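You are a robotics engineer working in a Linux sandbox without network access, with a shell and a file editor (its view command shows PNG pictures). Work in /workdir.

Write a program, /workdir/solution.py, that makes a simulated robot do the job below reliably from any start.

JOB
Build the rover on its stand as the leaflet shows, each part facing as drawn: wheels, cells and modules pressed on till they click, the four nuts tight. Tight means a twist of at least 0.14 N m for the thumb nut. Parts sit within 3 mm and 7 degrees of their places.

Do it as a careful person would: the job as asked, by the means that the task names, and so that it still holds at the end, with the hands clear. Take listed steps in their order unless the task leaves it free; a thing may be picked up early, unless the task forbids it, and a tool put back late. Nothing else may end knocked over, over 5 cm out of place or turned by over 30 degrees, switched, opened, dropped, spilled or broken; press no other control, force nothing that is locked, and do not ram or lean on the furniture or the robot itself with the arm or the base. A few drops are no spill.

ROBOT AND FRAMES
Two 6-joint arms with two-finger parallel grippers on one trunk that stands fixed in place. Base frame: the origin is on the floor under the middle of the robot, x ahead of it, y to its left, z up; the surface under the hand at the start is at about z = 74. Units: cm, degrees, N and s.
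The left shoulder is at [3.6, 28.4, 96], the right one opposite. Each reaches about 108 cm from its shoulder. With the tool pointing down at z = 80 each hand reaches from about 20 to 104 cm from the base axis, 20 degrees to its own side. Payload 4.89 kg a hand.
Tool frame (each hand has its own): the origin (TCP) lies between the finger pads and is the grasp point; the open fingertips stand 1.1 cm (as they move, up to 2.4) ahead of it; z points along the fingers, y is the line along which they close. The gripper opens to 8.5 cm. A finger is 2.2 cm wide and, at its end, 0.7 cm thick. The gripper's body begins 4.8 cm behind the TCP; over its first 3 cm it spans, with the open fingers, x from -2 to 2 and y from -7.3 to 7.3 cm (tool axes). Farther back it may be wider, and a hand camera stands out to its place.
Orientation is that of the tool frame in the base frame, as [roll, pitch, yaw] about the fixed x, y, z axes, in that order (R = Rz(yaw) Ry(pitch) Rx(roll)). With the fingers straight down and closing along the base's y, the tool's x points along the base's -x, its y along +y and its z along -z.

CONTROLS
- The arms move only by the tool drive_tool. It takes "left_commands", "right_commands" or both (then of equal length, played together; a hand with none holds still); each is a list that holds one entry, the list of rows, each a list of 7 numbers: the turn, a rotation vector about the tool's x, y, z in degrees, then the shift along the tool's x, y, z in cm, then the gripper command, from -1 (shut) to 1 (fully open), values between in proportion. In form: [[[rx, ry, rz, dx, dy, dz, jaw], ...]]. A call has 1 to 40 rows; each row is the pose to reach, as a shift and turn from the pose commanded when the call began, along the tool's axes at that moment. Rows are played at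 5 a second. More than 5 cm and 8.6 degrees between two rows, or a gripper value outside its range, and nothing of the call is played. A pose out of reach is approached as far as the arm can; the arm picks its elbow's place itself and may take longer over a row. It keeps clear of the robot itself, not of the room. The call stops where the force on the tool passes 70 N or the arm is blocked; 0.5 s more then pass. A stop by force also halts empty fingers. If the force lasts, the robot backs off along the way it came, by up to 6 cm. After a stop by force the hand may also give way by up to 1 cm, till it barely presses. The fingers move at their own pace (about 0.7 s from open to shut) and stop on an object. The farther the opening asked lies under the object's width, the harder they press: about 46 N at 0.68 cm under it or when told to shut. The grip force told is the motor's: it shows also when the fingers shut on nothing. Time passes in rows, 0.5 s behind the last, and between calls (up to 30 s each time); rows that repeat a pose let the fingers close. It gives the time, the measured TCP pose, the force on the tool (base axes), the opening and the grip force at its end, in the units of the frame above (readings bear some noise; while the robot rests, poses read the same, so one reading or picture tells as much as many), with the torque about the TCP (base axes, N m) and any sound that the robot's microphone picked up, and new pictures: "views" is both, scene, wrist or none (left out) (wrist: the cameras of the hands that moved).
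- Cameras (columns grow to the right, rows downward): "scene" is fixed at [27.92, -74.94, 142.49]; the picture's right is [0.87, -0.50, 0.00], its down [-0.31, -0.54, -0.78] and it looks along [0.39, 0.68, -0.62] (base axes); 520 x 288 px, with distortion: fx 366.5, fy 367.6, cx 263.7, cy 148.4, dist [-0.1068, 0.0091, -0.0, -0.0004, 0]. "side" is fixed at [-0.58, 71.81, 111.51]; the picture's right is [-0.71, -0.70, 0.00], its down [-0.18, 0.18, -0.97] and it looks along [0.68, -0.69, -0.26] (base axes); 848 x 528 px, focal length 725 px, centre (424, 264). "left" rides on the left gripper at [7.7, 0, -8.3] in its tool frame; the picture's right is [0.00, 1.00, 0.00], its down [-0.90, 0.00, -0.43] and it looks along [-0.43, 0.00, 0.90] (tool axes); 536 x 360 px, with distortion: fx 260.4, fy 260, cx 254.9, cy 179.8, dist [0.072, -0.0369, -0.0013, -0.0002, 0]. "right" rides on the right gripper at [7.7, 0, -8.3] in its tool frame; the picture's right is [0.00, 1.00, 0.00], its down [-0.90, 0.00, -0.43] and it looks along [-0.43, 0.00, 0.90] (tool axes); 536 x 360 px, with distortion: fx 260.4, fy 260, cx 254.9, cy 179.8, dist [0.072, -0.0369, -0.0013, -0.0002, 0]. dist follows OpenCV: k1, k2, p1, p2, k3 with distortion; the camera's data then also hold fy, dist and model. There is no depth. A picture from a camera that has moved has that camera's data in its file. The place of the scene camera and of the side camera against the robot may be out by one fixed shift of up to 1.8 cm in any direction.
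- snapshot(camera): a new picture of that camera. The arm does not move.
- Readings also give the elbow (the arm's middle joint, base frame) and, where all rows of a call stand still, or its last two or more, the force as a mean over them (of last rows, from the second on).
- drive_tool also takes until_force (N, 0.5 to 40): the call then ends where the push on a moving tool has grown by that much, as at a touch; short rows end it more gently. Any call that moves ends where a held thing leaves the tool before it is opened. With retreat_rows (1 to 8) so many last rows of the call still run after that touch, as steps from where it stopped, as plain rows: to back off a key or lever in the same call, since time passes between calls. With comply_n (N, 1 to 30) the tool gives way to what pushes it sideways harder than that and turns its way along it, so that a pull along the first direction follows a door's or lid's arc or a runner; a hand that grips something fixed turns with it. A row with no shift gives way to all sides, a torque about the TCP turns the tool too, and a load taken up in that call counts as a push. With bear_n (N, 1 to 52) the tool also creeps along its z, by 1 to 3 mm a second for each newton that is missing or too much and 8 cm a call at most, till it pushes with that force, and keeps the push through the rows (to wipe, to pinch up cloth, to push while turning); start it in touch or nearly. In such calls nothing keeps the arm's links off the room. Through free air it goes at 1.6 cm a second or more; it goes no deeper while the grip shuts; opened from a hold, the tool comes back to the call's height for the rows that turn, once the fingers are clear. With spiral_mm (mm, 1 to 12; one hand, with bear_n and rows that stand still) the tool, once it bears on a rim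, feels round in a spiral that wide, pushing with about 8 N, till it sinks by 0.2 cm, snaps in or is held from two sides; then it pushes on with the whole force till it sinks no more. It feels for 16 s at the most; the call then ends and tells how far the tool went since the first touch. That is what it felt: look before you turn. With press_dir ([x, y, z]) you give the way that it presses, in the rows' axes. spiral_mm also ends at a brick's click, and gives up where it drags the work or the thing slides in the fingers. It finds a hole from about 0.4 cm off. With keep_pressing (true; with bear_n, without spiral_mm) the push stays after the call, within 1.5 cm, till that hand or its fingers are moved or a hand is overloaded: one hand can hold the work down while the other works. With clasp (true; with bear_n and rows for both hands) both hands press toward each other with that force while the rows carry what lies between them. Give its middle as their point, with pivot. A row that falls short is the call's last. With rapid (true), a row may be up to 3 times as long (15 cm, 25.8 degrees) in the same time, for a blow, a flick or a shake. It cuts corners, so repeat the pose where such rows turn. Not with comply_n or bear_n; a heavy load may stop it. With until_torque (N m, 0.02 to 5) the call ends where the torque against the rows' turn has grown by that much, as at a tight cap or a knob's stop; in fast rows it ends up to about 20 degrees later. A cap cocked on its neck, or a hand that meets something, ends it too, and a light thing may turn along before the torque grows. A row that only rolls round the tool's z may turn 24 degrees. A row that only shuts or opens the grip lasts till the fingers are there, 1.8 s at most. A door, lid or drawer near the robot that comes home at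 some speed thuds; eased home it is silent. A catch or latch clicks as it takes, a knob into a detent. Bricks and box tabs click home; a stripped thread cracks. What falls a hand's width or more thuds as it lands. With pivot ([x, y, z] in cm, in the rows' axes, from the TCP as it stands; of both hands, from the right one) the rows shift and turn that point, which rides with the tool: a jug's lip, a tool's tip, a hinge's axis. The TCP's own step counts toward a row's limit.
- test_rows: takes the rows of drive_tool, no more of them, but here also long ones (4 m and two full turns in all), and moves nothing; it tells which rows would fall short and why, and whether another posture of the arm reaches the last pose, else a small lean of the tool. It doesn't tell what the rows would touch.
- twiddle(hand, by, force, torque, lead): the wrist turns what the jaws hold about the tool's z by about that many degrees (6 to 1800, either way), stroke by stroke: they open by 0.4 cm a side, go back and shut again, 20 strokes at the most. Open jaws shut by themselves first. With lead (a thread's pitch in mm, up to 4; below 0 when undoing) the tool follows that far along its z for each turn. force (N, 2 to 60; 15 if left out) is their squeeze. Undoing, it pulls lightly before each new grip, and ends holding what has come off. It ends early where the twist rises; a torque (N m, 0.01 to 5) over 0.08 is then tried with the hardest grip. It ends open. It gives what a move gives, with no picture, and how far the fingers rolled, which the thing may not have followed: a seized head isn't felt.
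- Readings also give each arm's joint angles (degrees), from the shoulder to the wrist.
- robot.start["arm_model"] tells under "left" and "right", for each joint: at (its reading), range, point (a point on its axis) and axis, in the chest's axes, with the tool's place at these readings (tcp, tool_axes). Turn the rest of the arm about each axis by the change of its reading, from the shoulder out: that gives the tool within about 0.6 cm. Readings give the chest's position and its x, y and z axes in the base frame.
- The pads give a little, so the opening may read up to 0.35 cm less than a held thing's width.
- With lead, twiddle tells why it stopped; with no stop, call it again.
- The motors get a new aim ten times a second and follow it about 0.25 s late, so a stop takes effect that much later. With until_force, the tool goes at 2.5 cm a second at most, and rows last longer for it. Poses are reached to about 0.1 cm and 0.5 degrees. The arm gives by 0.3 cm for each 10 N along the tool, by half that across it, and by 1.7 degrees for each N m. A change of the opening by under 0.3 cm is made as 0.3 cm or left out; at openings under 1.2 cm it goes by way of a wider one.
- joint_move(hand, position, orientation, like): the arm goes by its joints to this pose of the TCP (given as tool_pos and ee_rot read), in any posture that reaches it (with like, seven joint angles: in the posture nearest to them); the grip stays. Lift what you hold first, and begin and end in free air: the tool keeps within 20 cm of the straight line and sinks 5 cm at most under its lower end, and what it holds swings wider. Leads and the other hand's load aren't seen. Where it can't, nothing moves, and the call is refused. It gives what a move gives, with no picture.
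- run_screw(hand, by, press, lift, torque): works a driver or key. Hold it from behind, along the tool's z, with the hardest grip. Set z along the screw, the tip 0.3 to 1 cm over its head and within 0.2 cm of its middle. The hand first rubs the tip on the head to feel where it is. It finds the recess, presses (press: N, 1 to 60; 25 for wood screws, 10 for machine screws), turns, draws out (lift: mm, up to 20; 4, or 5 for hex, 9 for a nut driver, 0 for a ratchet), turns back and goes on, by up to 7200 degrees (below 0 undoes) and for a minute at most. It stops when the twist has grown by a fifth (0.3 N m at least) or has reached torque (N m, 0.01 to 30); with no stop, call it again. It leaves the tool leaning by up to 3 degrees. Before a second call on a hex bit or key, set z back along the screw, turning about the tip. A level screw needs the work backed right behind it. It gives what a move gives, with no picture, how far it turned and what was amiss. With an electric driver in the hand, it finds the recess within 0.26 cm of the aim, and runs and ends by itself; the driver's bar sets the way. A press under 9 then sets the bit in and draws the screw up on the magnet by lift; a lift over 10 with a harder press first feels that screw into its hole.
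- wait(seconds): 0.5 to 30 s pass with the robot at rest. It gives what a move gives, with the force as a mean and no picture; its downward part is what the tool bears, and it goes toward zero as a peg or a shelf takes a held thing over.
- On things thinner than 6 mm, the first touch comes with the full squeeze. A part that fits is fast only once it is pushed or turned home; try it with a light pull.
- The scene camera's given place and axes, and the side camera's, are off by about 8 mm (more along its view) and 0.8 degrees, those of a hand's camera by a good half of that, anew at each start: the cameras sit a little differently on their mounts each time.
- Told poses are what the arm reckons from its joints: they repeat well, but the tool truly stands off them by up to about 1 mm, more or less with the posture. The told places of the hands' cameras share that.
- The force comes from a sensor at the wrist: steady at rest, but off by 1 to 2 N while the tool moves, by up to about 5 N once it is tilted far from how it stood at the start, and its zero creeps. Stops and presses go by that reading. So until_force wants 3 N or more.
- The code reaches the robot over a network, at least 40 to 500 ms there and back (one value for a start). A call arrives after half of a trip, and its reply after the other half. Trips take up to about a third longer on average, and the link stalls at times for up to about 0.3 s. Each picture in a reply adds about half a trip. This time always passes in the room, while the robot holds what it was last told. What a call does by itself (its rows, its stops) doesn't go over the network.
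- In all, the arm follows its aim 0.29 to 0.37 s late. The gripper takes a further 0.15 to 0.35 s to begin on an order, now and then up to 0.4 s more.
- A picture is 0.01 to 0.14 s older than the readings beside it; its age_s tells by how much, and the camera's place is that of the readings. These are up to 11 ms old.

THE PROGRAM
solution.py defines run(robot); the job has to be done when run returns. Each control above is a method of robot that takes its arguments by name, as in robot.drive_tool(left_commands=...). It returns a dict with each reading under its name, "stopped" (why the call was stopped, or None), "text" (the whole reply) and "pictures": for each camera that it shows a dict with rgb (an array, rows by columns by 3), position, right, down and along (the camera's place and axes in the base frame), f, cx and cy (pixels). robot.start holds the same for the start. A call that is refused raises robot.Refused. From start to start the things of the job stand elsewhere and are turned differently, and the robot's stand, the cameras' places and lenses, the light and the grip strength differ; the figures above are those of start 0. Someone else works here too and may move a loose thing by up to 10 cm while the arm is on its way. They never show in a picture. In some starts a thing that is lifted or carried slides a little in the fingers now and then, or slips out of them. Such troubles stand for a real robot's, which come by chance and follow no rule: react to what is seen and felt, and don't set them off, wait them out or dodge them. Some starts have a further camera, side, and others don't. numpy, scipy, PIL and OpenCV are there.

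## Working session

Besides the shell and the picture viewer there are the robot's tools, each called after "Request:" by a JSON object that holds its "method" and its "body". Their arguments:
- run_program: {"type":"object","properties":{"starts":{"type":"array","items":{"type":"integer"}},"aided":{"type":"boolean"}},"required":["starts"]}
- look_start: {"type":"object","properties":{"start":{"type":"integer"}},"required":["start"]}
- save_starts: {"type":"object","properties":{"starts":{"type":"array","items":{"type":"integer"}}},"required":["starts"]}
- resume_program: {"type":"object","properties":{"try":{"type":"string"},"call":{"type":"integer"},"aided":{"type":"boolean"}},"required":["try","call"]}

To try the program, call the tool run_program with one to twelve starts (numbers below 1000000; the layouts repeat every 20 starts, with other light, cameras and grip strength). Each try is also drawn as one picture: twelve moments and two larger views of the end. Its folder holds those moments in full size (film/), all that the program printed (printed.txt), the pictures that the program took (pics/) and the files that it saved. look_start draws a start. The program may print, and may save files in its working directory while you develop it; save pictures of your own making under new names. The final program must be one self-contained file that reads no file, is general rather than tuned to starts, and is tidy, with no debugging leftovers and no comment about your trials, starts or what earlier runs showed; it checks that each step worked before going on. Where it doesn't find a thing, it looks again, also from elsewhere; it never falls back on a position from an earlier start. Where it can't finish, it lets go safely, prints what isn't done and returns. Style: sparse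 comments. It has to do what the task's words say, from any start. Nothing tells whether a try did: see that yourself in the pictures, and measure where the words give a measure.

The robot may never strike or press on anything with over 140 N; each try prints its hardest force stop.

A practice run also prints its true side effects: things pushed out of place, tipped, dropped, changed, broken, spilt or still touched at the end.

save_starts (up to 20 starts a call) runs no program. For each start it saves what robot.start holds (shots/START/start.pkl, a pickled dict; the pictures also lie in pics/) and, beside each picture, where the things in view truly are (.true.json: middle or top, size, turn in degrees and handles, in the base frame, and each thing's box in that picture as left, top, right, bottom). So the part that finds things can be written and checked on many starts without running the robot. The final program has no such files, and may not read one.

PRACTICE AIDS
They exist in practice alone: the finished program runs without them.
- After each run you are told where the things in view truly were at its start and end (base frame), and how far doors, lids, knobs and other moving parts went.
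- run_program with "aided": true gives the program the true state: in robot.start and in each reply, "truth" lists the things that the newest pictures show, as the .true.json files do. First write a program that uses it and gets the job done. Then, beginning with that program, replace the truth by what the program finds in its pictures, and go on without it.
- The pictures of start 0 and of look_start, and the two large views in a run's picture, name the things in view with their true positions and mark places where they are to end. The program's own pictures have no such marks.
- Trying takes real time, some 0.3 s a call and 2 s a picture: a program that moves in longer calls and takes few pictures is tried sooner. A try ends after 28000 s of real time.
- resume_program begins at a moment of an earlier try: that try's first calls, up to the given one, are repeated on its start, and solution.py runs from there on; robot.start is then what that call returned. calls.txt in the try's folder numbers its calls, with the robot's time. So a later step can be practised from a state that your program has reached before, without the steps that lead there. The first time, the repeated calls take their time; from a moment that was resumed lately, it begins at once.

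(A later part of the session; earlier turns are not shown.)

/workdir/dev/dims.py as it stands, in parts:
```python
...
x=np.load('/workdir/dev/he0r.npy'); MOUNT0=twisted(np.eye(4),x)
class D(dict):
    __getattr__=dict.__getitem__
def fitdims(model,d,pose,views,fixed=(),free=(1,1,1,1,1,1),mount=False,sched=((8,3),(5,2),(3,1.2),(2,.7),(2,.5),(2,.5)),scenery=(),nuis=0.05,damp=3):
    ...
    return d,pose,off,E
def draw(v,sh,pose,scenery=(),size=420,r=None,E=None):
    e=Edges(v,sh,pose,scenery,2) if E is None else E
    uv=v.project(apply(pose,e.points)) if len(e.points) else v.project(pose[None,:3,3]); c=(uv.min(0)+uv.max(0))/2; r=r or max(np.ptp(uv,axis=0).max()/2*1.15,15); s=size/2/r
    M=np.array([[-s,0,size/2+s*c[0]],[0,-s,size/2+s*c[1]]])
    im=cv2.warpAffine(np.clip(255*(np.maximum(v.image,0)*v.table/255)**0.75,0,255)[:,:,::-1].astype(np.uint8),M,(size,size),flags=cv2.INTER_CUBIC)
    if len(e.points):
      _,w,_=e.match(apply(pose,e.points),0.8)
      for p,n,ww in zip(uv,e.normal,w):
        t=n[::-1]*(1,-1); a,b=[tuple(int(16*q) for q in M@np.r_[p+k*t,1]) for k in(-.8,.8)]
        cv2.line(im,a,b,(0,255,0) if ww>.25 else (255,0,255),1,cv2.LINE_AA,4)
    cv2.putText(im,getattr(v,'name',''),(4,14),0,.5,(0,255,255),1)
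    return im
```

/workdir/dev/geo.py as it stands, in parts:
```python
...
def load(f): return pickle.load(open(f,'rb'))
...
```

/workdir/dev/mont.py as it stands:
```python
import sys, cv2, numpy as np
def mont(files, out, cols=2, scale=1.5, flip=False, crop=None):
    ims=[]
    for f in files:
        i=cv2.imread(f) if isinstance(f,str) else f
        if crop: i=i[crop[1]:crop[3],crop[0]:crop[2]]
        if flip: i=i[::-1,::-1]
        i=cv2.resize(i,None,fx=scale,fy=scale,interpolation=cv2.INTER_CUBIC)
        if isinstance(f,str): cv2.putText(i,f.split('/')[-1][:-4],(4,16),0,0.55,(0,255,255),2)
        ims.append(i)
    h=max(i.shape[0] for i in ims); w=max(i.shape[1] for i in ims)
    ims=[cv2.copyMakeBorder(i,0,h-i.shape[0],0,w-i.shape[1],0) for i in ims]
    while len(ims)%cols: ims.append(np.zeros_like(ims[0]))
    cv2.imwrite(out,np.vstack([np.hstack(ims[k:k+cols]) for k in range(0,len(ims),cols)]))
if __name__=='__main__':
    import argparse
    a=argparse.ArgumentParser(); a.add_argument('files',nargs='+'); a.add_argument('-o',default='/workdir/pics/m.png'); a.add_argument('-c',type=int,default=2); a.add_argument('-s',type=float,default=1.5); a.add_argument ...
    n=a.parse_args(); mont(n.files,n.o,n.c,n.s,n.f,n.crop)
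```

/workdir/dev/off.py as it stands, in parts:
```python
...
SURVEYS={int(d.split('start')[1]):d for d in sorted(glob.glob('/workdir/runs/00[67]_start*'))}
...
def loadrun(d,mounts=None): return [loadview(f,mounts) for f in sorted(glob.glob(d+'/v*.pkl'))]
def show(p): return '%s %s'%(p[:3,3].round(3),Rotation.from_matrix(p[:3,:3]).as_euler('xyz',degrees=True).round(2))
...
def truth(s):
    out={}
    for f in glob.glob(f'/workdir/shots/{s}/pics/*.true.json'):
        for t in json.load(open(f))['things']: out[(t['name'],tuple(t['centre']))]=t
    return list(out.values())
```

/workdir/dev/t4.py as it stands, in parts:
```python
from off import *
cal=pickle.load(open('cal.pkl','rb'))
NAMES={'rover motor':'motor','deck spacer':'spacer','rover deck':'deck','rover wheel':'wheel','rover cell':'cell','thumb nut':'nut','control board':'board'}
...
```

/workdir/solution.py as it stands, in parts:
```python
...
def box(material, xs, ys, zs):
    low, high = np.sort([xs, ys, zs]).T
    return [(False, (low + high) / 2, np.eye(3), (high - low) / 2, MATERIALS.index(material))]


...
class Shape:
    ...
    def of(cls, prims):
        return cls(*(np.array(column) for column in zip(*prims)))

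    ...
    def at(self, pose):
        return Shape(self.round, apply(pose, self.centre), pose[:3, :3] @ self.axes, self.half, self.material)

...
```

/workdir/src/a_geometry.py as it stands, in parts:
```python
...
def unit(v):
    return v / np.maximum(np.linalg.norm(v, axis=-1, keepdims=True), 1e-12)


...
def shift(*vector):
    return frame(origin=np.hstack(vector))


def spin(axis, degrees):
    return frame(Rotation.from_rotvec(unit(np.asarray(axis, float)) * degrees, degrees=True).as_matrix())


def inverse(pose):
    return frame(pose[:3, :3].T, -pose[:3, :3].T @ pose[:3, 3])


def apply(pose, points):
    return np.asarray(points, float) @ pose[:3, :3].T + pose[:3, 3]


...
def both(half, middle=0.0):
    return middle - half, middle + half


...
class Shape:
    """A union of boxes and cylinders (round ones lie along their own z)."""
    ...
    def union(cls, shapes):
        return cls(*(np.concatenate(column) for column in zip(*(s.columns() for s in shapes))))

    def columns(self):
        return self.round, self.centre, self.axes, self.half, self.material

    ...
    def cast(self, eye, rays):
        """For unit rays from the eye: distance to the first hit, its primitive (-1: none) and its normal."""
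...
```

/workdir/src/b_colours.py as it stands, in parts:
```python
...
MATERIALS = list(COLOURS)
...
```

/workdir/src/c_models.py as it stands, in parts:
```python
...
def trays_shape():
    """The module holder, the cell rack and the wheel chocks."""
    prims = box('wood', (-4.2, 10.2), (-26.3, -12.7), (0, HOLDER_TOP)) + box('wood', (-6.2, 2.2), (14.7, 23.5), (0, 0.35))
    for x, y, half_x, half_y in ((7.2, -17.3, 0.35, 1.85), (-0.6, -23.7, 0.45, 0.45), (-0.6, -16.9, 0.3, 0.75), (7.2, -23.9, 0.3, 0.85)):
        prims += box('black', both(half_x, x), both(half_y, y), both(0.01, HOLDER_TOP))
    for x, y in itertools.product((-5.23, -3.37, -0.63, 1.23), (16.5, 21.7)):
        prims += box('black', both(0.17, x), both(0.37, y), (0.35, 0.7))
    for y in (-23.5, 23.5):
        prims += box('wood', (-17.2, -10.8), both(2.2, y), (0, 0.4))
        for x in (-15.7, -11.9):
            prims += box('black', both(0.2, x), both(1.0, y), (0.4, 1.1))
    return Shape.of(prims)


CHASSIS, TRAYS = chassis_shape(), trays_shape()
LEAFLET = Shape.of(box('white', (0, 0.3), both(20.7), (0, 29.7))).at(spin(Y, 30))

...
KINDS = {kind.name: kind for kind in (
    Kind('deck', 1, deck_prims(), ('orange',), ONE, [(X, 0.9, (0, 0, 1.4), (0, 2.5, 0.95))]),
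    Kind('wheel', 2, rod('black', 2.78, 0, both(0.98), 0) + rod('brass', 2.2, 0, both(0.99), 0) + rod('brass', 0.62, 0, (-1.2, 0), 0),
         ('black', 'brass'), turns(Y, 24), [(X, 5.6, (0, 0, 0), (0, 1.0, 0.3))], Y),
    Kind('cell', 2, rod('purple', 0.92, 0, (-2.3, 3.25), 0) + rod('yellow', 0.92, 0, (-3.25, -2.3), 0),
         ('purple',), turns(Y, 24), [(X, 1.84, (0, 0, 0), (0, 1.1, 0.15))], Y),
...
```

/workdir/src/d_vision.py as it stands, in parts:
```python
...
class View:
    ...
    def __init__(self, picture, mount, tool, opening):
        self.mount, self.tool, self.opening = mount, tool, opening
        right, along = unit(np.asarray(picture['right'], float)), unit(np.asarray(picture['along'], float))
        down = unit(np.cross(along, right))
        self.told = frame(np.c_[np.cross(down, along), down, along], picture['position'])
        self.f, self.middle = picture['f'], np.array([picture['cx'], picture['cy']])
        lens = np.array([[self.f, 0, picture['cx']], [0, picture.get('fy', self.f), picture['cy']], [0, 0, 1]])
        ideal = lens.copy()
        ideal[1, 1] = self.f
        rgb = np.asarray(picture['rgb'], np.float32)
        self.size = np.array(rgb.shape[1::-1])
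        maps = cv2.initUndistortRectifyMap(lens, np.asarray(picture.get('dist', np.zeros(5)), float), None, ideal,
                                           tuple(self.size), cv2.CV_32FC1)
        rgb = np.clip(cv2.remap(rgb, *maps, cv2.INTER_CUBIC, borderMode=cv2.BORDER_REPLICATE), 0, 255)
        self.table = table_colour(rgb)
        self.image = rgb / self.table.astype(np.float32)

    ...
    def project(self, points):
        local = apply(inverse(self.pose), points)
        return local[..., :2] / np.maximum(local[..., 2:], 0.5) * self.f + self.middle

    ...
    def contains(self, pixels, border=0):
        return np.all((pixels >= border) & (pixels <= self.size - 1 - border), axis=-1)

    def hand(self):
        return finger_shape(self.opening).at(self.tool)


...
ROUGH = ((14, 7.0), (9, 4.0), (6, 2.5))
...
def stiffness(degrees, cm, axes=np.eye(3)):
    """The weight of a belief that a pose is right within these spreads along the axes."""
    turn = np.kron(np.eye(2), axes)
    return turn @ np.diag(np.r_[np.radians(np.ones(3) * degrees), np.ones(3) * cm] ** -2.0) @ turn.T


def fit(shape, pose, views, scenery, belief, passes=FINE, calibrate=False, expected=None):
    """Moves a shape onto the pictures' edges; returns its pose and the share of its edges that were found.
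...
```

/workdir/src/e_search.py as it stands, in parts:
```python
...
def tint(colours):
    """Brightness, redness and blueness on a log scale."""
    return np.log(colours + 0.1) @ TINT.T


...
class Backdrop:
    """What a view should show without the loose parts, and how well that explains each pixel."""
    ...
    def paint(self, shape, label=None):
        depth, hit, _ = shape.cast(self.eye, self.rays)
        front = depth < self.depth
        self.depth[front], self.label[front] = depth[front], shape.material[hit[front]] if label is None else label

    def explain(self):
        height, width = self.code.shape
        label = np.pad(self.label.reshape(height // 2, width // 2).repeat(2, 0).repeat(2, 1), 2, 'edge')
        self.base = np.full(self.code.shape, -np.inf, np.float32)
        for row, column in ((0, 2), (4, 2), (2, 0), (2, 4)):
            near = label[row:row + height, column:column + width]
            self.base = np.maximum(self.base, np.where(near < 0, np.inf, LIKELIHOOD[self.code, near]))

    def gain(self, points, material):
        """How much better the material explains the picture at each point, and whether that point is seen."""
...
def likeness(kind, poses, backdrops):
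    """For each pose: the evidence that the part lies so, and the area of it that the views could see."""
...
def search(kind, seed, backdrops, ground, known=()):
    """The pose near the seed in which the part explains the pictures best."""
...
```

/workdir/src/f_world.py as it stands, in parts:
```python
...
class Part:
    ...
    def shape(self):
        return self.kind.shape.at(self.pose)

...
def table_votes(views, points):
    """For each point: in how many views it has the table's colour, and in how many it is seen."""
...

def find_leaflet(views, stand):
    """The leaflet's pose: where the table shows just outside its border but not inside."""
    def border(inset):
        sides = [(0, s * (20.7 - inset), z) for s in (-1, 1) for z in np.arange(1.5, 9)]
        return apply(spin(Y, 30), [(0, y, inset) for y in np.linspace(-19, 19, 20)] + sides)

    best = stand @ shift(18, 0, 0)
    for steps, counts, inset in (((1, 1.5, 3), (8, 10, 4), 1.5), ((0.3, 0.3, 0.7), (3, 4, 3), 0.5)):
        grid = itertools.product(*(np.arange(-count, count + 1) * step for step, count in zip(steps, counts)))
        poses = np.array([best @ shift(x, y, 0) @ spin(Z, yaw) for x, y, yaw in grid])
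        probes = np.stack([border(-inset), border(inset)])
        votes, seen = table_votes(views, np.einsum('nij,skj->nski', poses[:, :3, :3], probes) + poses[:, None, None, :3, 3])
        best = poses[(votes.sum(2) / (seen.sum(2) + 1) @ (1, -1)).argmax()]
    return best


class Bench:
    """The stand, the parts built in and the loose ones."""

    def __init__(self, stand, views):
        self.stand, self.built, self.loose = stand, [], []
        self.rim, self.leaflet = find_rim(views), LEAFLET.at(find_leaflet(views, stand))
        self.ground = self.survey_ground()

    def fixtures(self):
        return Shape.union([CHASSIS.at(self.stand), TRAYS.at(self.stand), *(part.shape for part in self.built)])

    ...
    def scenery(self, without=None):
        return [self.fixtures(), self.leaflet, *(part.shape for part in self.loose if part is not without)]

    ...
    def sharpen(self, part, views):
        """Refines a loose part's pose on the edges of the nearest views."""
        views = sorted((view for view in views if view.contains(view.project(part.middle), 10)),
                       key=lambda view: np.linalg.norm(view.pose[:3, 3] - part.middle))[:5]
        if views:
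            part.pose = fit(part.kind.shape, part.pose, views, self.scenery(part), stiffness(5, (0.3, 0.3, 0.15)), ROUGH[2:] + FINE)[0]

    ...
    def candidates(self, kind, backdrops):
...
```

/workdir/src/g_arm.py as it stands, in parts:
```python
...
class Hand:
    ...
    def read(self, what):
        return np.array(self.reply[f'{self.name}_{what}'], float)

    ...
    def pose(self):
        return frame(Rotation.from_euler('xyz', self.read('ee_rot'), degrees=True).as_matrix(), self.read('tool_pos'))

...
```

View /workdir/pics/m.png

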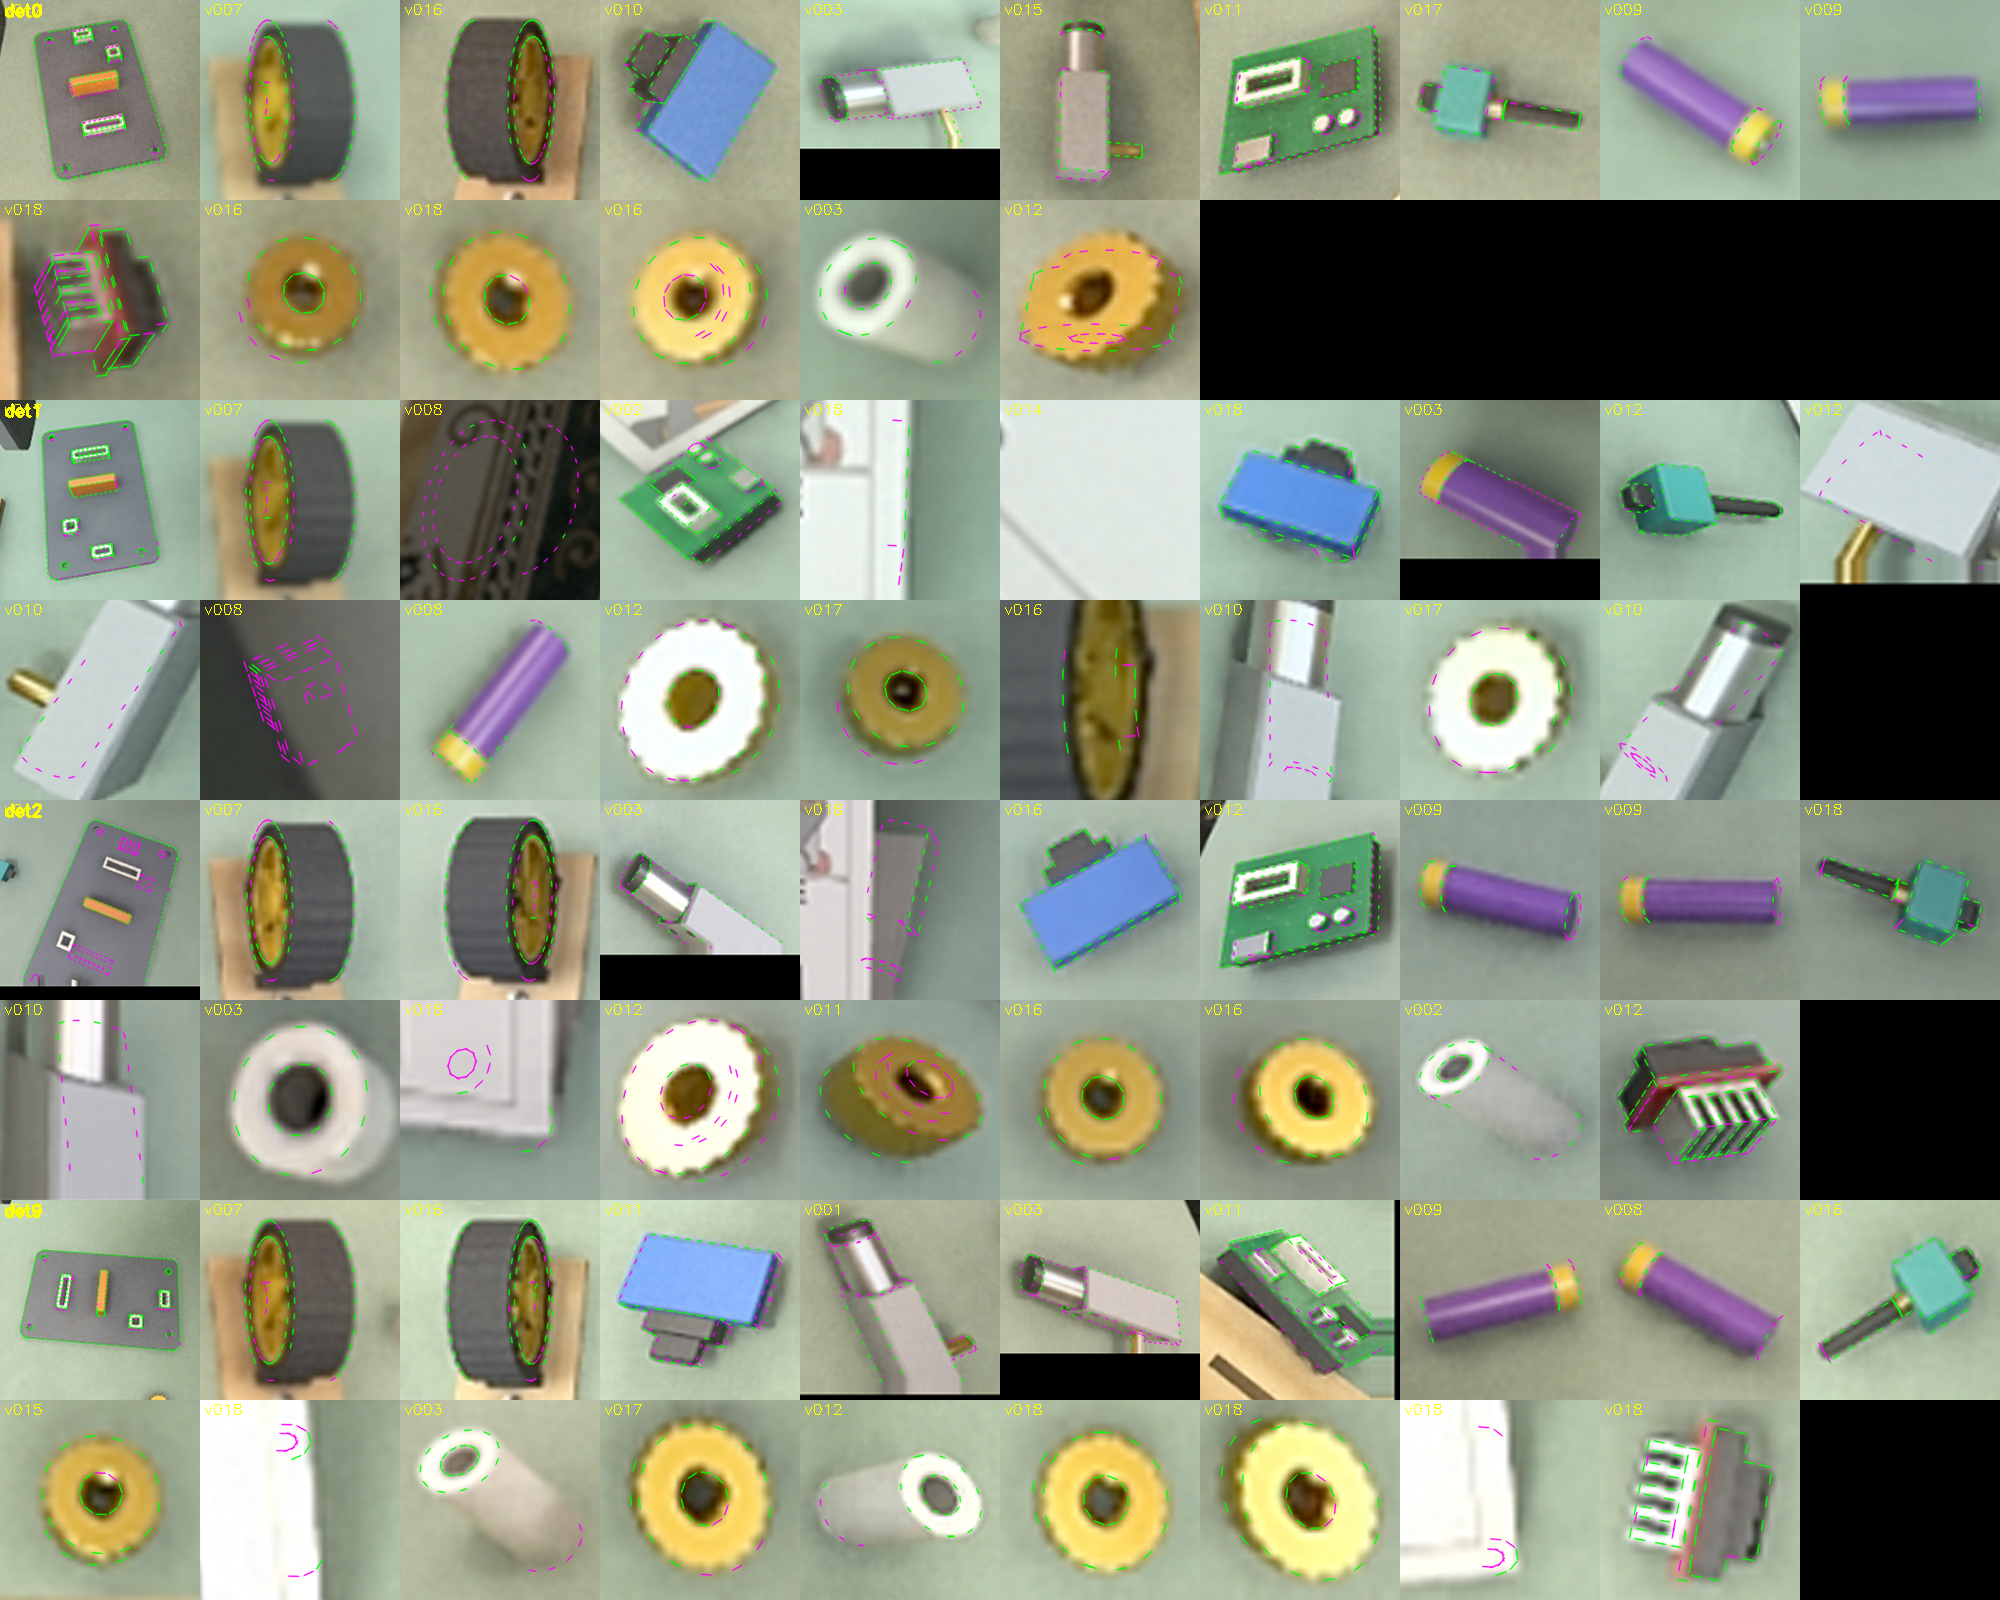

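```bash
cd /workdir/dev && python3 - <<'E'
s=open('dims.py').read()
a=s.index('class D(dict)'); b=s.index('def draw')
open('fd.py','w').write('from off import *\n'+s[a:b])
E
cat > t5.py <<'E'
from fd import *
cal=pickle.load(open('cal.pkl','rb')); ims=[]
def model(d):
    sh=Shape.of(box('white',(0,0.3),both(d.w),(d.z0,d.h))).at(spin(Y,d.a))
    return list(zip(*sh.columns()))
for s in (0,1,2,9,12,19):
    V=loadrun(SURVEYS[s],cal[s]['mounts']); st=shift(np.round(cal[s]['left'][:3,3])); p=find_leaflet(V,st); print(s,show(inverse(st)@p))
    d,p,_,E=fitdims(model,dict(w=21.5,z0=0,h=29.7,a=30),p,V,fixed=('h','z0'),free=(0,0,1,1,1,0),sched=((20,10),(14,7),(8,3),(5,2),(3,1.2)),scenery=[CHASSIS.at(st)],damp=.3)
    if s in (1,9): ims+=[draw(v,[(Shape.of(model(d)),p)],size=600,r=260,c=np.array([268,180])) for v in (V[0],V[9],V[18])]
mont(ims,'/workdir/pics/m.png',3,1)
E
python3 t5.py
```

```text
0 [15.899 -4.453  0.   ] [0.  0.  3.7]
pose [86.309  3.473 74.   ] [ 0.    -0.     3.752] n 1074 w 0.79 med 0.24
w=21.013(22) a=25.308(407)
1 [21.552 -5.07   0.   ] [0.  0.  1.6]
pose [81.966 -2.09  74.   ] [ 0.    -0.     1.025] n 840 w 0.85 med 0.13
w=21.096(28) a=24.098(781)
2 [23.063 -0.302  0.   ] [ 0.   0.  -5.1]
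pose [78.244 -2.587 74.   ] [-0.    -0.    -7.528] n 849 w 0.86 med 0.15
w=21.016(28) a=23.641(789)
9 [19.926 -0.204  0.   ] [0.  0.  3.9]
pose [85.748 -2.682 74.   ] [ 0.    -0.     6.541] n 902 w 0.86 med 0.15
w=21.100(28) a=25.190(659)
12 [23.969 -5.702  0.   ] [0.  0.  3.9]
pose [78.916 -2.618 74.   ] [ 0.    -0.    -0.154] n 780 w 0.81 med 0.17
w=21.125(23) a=23.945(675)
19 [24.   7.2  0. ] [ 0.   0.  -2.1]
pose [94.47  10.984 74.   ] [-0.    -0.    -5.242] n 848 w 0.83 med 0.15
w=21.106(22) a=25.097(528)
```

View /workdir/pics/m.png

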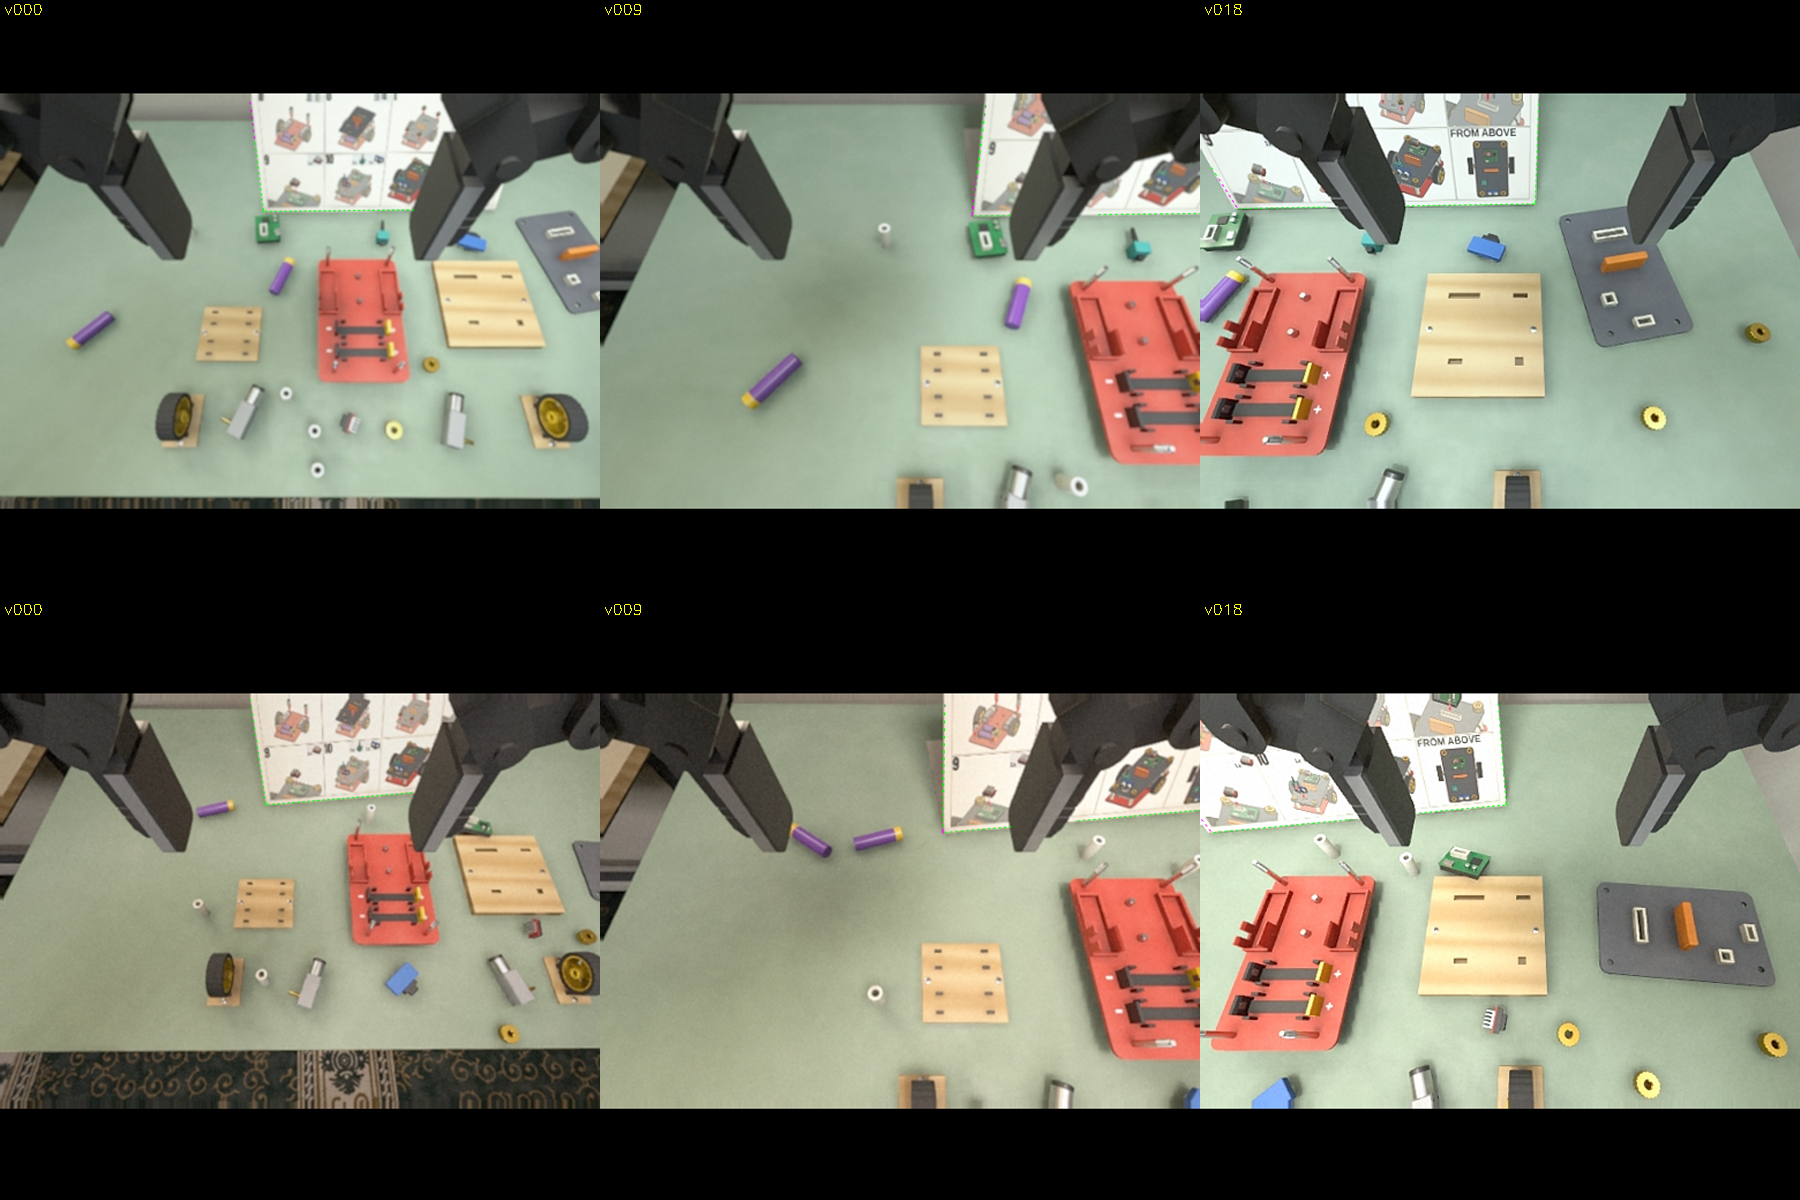

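```bash
cd /workdir && python3 - <<'E'
s=open('src/c_models.py').read()
s=s.replace("""LEAFLET = Shape.of(box('white', (0, 0.3), both(20.7), (0, 29.7))).at(spin(Y, 30))""","""LEAN = spin(Y, 24.5)
LEAFLET = Shape.of(box('white', (0, 0.3), both(21.1), (0, 29.8))).at(LEAN)
EASEL = Shape.union([Shape.of(box('white', (-0.15, 0.5), both(21.4), (-0.3, 30))).at(LEAN), Shape.of(box('grey', (0, 14), both(21.5), (0, 0.4)))])""")
s=s.replace("box('wood', (-6.2, 2.2), (14.7, 23.5), (0, 0.35))","box('wood', (-6.17, 2.23), (14.65, 23.45), (0, 0.35))").replace("(16.5, 21.7)","(16.45, 21.65)")
open('src/c_models.py','w').write(s)
s=open('src/f_world.py').read()
a=s.index('def find_leaflet'); b=s.index('class Bench')
s=s[:a]+'''def find_leaflet(views, stand):
    """The leaflet's pose: where the table shows just outside its border but not inside."""
    def border(inset):
        sides = [(0, s * (21.1 - inset), z) for s in (-1, 1) for z in np.arange(1.5, 9)]
        return apply(LEAN, [(0, y, inset) for y in np.linspace(-19, 19, 20)] + sides)

    grid = itertools.product(np.arange(10, 32), np.arange(-18, 19, 1.5), np.arange(-15, 16, 3))
    poses = np.array([stand @ shift(x, y, 0) @ spin(Z, yaw) for x, y, yaw in grid])
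    probes = np.einsum('nij,skj->nski', poses[:, :3, :3], np.stack([border(-1.2), border(1.2)])) + poses[:, None, None, :3, 3]
    votes, seen = table_votes(views, probes)
    best = poses[(votes.sum(2) / (seen.sum(2) + 1) @ (1, -1)).argmax()]
    return fit(LEAFLET, best, views, [CHASSIS.at(stand)], stiffness((0.01, 0.01, 9), (3, 3, 0.01)), ROUGH)[0]


'''+s[b:]
s=s.replace("LEAFLET.at(find_leaflet","EASEL.at(find_leaflet")
open('src/f_world.py','w').write(s)
E
cd dev; cat > t6.py <<'E'
"""ground-truth assisted poses, then colour samples"""
from off import *
cal=pickle.load(open('cal.pkl','rb'))
NAMES={'rover motor':'motor','deck spacer':'spacer','rover deck':'deck','rover wheel':'wheel','rover cell':'cell','thumb nut':'nut','control board':'board'}
gt={}; ims=[]
for s in sorted(SURVEYS):
    V=loadrun(SURVEYS[s],cal[s]['mounts']); b=Bench(shift(np.round(cal[s]['left'][:3,3])),V)
    B=[Backdrop(v,b.fixtures(),b.leaflet,b.rim) for v in V]
    for t in truth(s):
        k=KINDS[NAMES[t['name']]]; c=np.array(t['centre'])
        if k.name=='nut': p=shift(c[0],c[1],74)
        elif k.name=='spacer': p=shift(c)
        elif k.name=='deck': p=shift(c[0],c[1],74.4)@spin(Z,t['yaw']+90)
        elif k.name=='wheel': p=shift(c+(0,0.1 if t['yaw']==0 else -0.1,0))@spin(Z,t['yaw'])
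        else:
            near=sorted([x for x in B if x.gain(c[None],0)[1][0]],key=lambda x:np.linalg.norm(x.eye-c))[:4]; p=search(k,c,near,b.ground)[0][1]
        b.loose.append(Part(k,p))
    for p in b.loose: b.sharpen(p,V)
    for x in B:
        for p in b.loose: x.paint(p.shape)
        x.explain()
    for n in ('sonar','radio','driver'):
        k=KINDS[n]; P=np.array(list(b.candidates(k,B))); e,a=likeness(k,P,B); p=Part(k,P[e.argmax()]); b.loose.append(p); b.sharpen(p,V)
    gt[s]=(b.stand,b.rim,b.leaflet.columns(),[(p.kind.name,p.pose) for p in b.loose])
    for p in b.loose:
        if p.kind.name in('nut','spacer','wheel','deck'): continue
        vs=sorted((v for v in V if v.contains(v.project(p.middle),25) and v.hand().cast(v.pose[:3,3],unit(p.middle-v.pose[:3,3])[None])[1][0]<0),key=lambda v:np.linalg.norm(v.pose[:3,3]-p.middle))
        ims.append(draw(vs[0],[(p.kind.shape,p.pose)],b.scenery(p),size=170))
pickle.dump(gt,open('gt.pkl','wb')); mont(ims,'/workdir/pics/m.png',8,1)
E
time python3 t6.py
```

```text
real	1m1.915s
user	1m22.020s
sys	0m0.411s
```

View /workdir/pics/m.png

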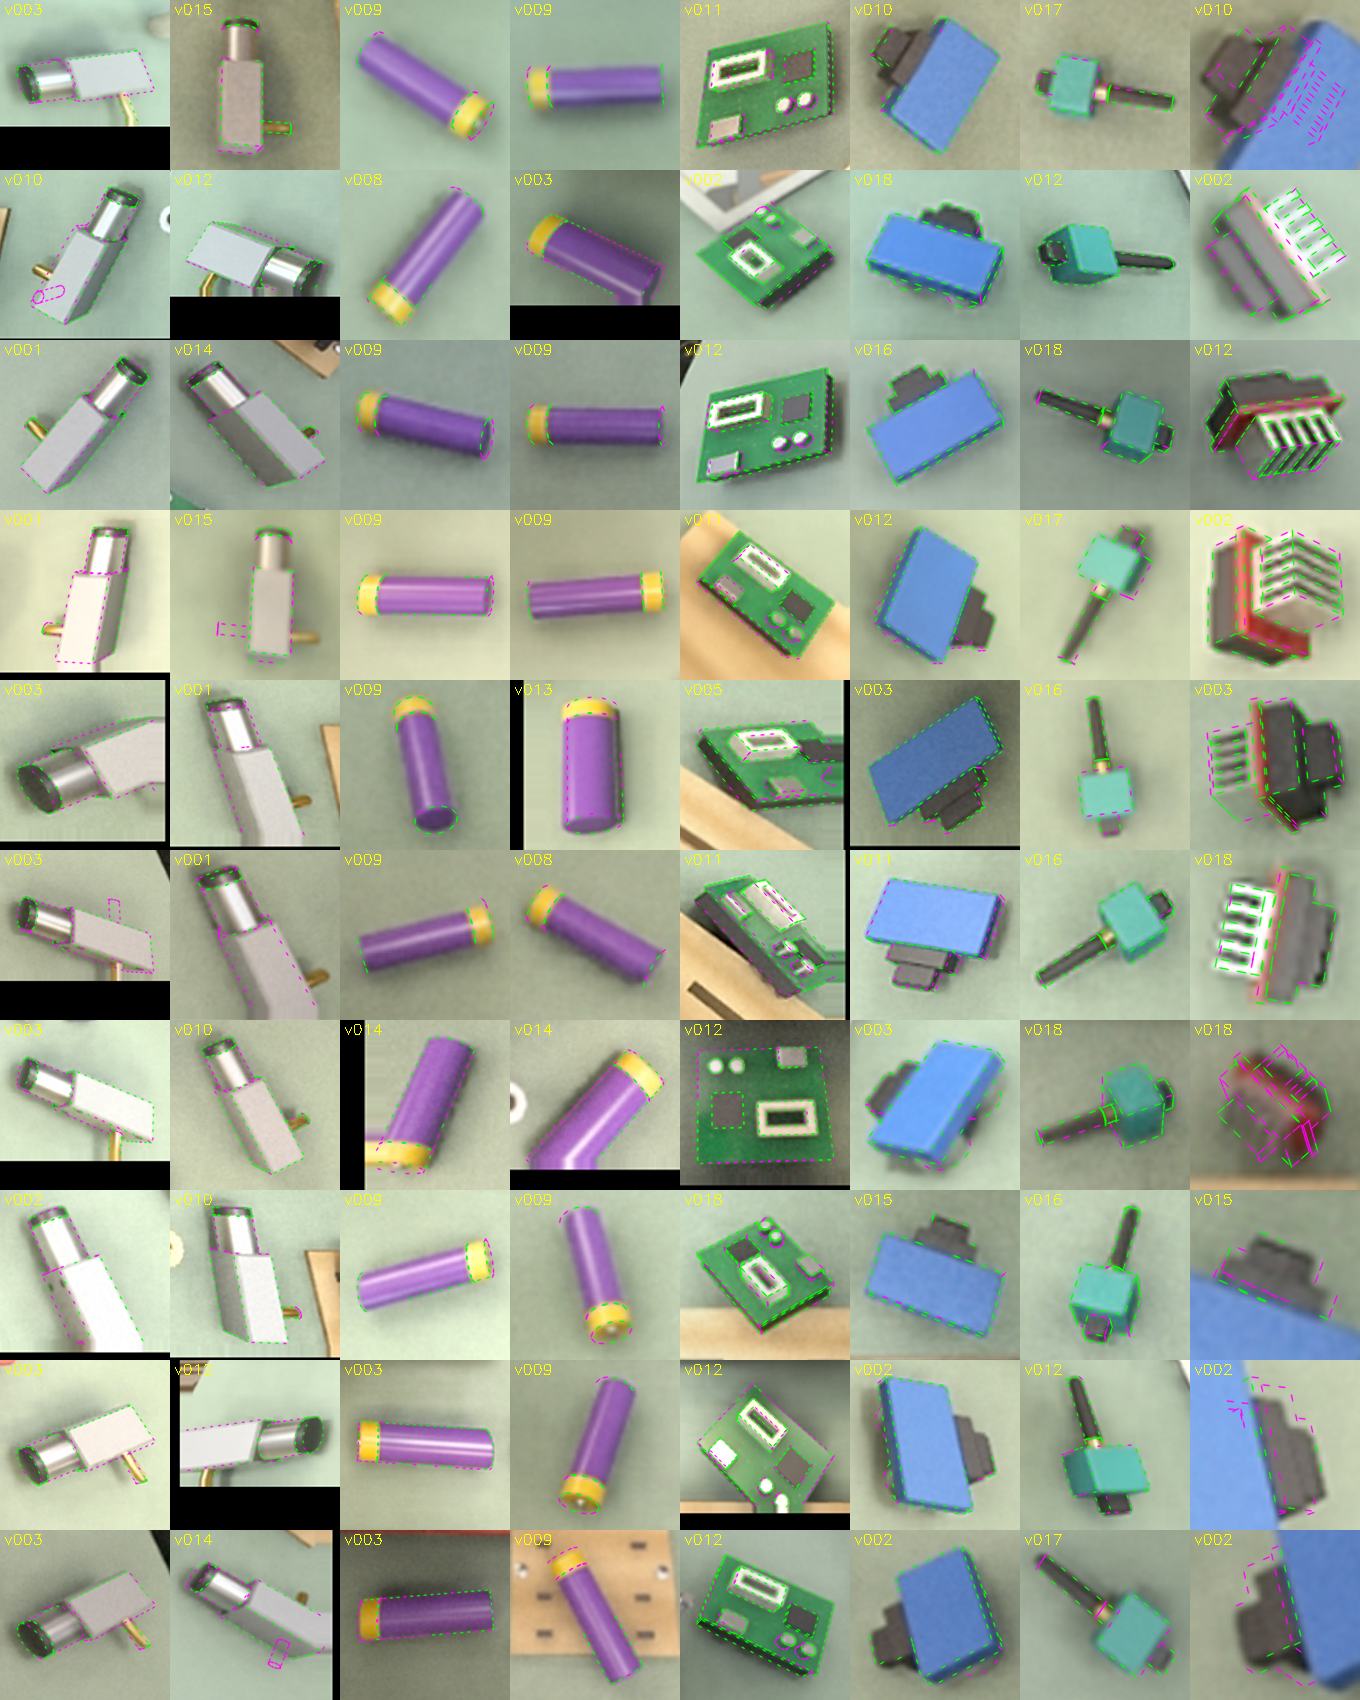

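```bash
cd /workdir && python3 - <<'E'
s=open('src/d_vision.py').read()
s=s.replace("""        rgb = np.clip(cv2.remap(rgb, *maps""","""        valid = (maps[0] >= 0) & (maps[0] <= self.size[0] - 1), (maps[1] >= 0) & (maps[1] <= self.size[1] - 1)
        spans = np.nonzero(valid[0].mean(0) > 0.8)[0], np.nonzero(valid[1].mean(1) > 0.8)[0]
        self.low, self.high = np.array([span[[0, -1]] for span in spans]).T
        rgb = np.clip(cv2.remap(rgb, *maps""")
s=s.replace("(pixels >= border) & (pixels <= self.size - 1 - border)","(pixels >= self.low + border) & (pixels <= self.high - border)")
open('src/d_vision.py','w').write(s)
s=open('dev/t6.py').read()
s=s.replace("b.loose.append(p); b.sharpen(p,V)\n    gt","b.loose.append(p); b.sharpen(p,V); [(x.paint(p.shape),x.explain()) for x in B]\n    gt")
open('dev/t6.py','w').write(s)
E
cd dev; python3 t6.py; cat > t7.py <<'E'
from off import *
import collections
cal=pickle.load(open('cal.pkl','rb')); gt=pickle.load(open('gt.pkl','rb')); S=collections.defaultdict(list); rng=np.random.default_rng(0)
for s in sorted(SURVEYS):
    V=loadrun(SURVEYS[s],cal[s]['mounts']); stand,rim,leaf,parts=gt[s]
    shapes=[('chassis',CHASSIS.at(stand)),('trays',TRAYS.at(stand))]+[(n,KINDS[n].shape.at(p)) for n,p in parts]
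    W=Shape.union([x for _,x in shapes]); owner=np.concatenate([[n]*len(x) for n,x in shapes])
    for v in V:
        b=Backdrop(v,W,Shape(*leaf),rim); d,hit,nor=W.cast(b.eye,b.rays)
        lab=b.label.reshape(180,268); T=tint(v.image[::2,::2]).reshape(-1,3)
        ok=v.contains(np.indices((180,268)).reshape(2,-1).T[:,::-1]*2,3)&(b.depth<48)&(b.label>=0)
        inner=(cv2.dilate(lab.astype(np.float32),np.ones((2,2)))==cv2.erode(lab.astype(np.float32),np.ones((2,2)))).ravel()
        key=np.where(b.label==0,'table',np.char.add(np.char.add(owner[hit],':'),np.array(MATERIALS)[b.label]))
        for k in np.unique(key[ok]):
            i=np.nonzero(ok&(key==k)&(inner|(rng.random(len(ok))<0.3)))[0]; S[k].append(T[rng.permutation(i)[:120]])
S={k:np.vstack(v) for k,v in S.items()}; pickle.dump(S,open('col.pkl','wb'))
import matplotlib
E
python3 t7.py 2>&1 | tail -1; cat > t8.py <<'E'
from off import *
S=pickle.load(open('col.pkl','rb')); ims=[]
for k in sorted(S,key=lambda k:k.split(':')[-1]):
    T=S[k]
    if len(T)<150: continue
    row=[]
    for a,b,ra,rb in ((1,2,(-1.2,1.6),(-1.6,1.2)),(1,0,(-1.2,1.6),(-2,.8))):
        h=np.histogram2d(T[:,b],T[:,a],bins=140,range=(rb,ra))[0][::-1]; im=cv2.applyColorMap((255*np.log1p(h)/np.log1p(h.max())).astype(np.uint8),cv2.COLORMAP_INFERNO)
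        cv2.drawMarker(im,(int(140*1.2/2.8),int(140*rb[1]/2.8)),(0,255,0),cv2.MARKER_CROSS,5); row.append(im)
    im=np.hstack(row); cv2.putText(im,k,(3,135),0,.45,(255,255,255),1); ims.append(cv2.copyMakeBorder(im,1,1,1,1,0,value=(90,90,90)))
mont(ims,'/workdir/pics/m.png',6,1)
E
python3 t8.py
```

```text
ModuleNotFoundError: No module named 'matplotlib'
```

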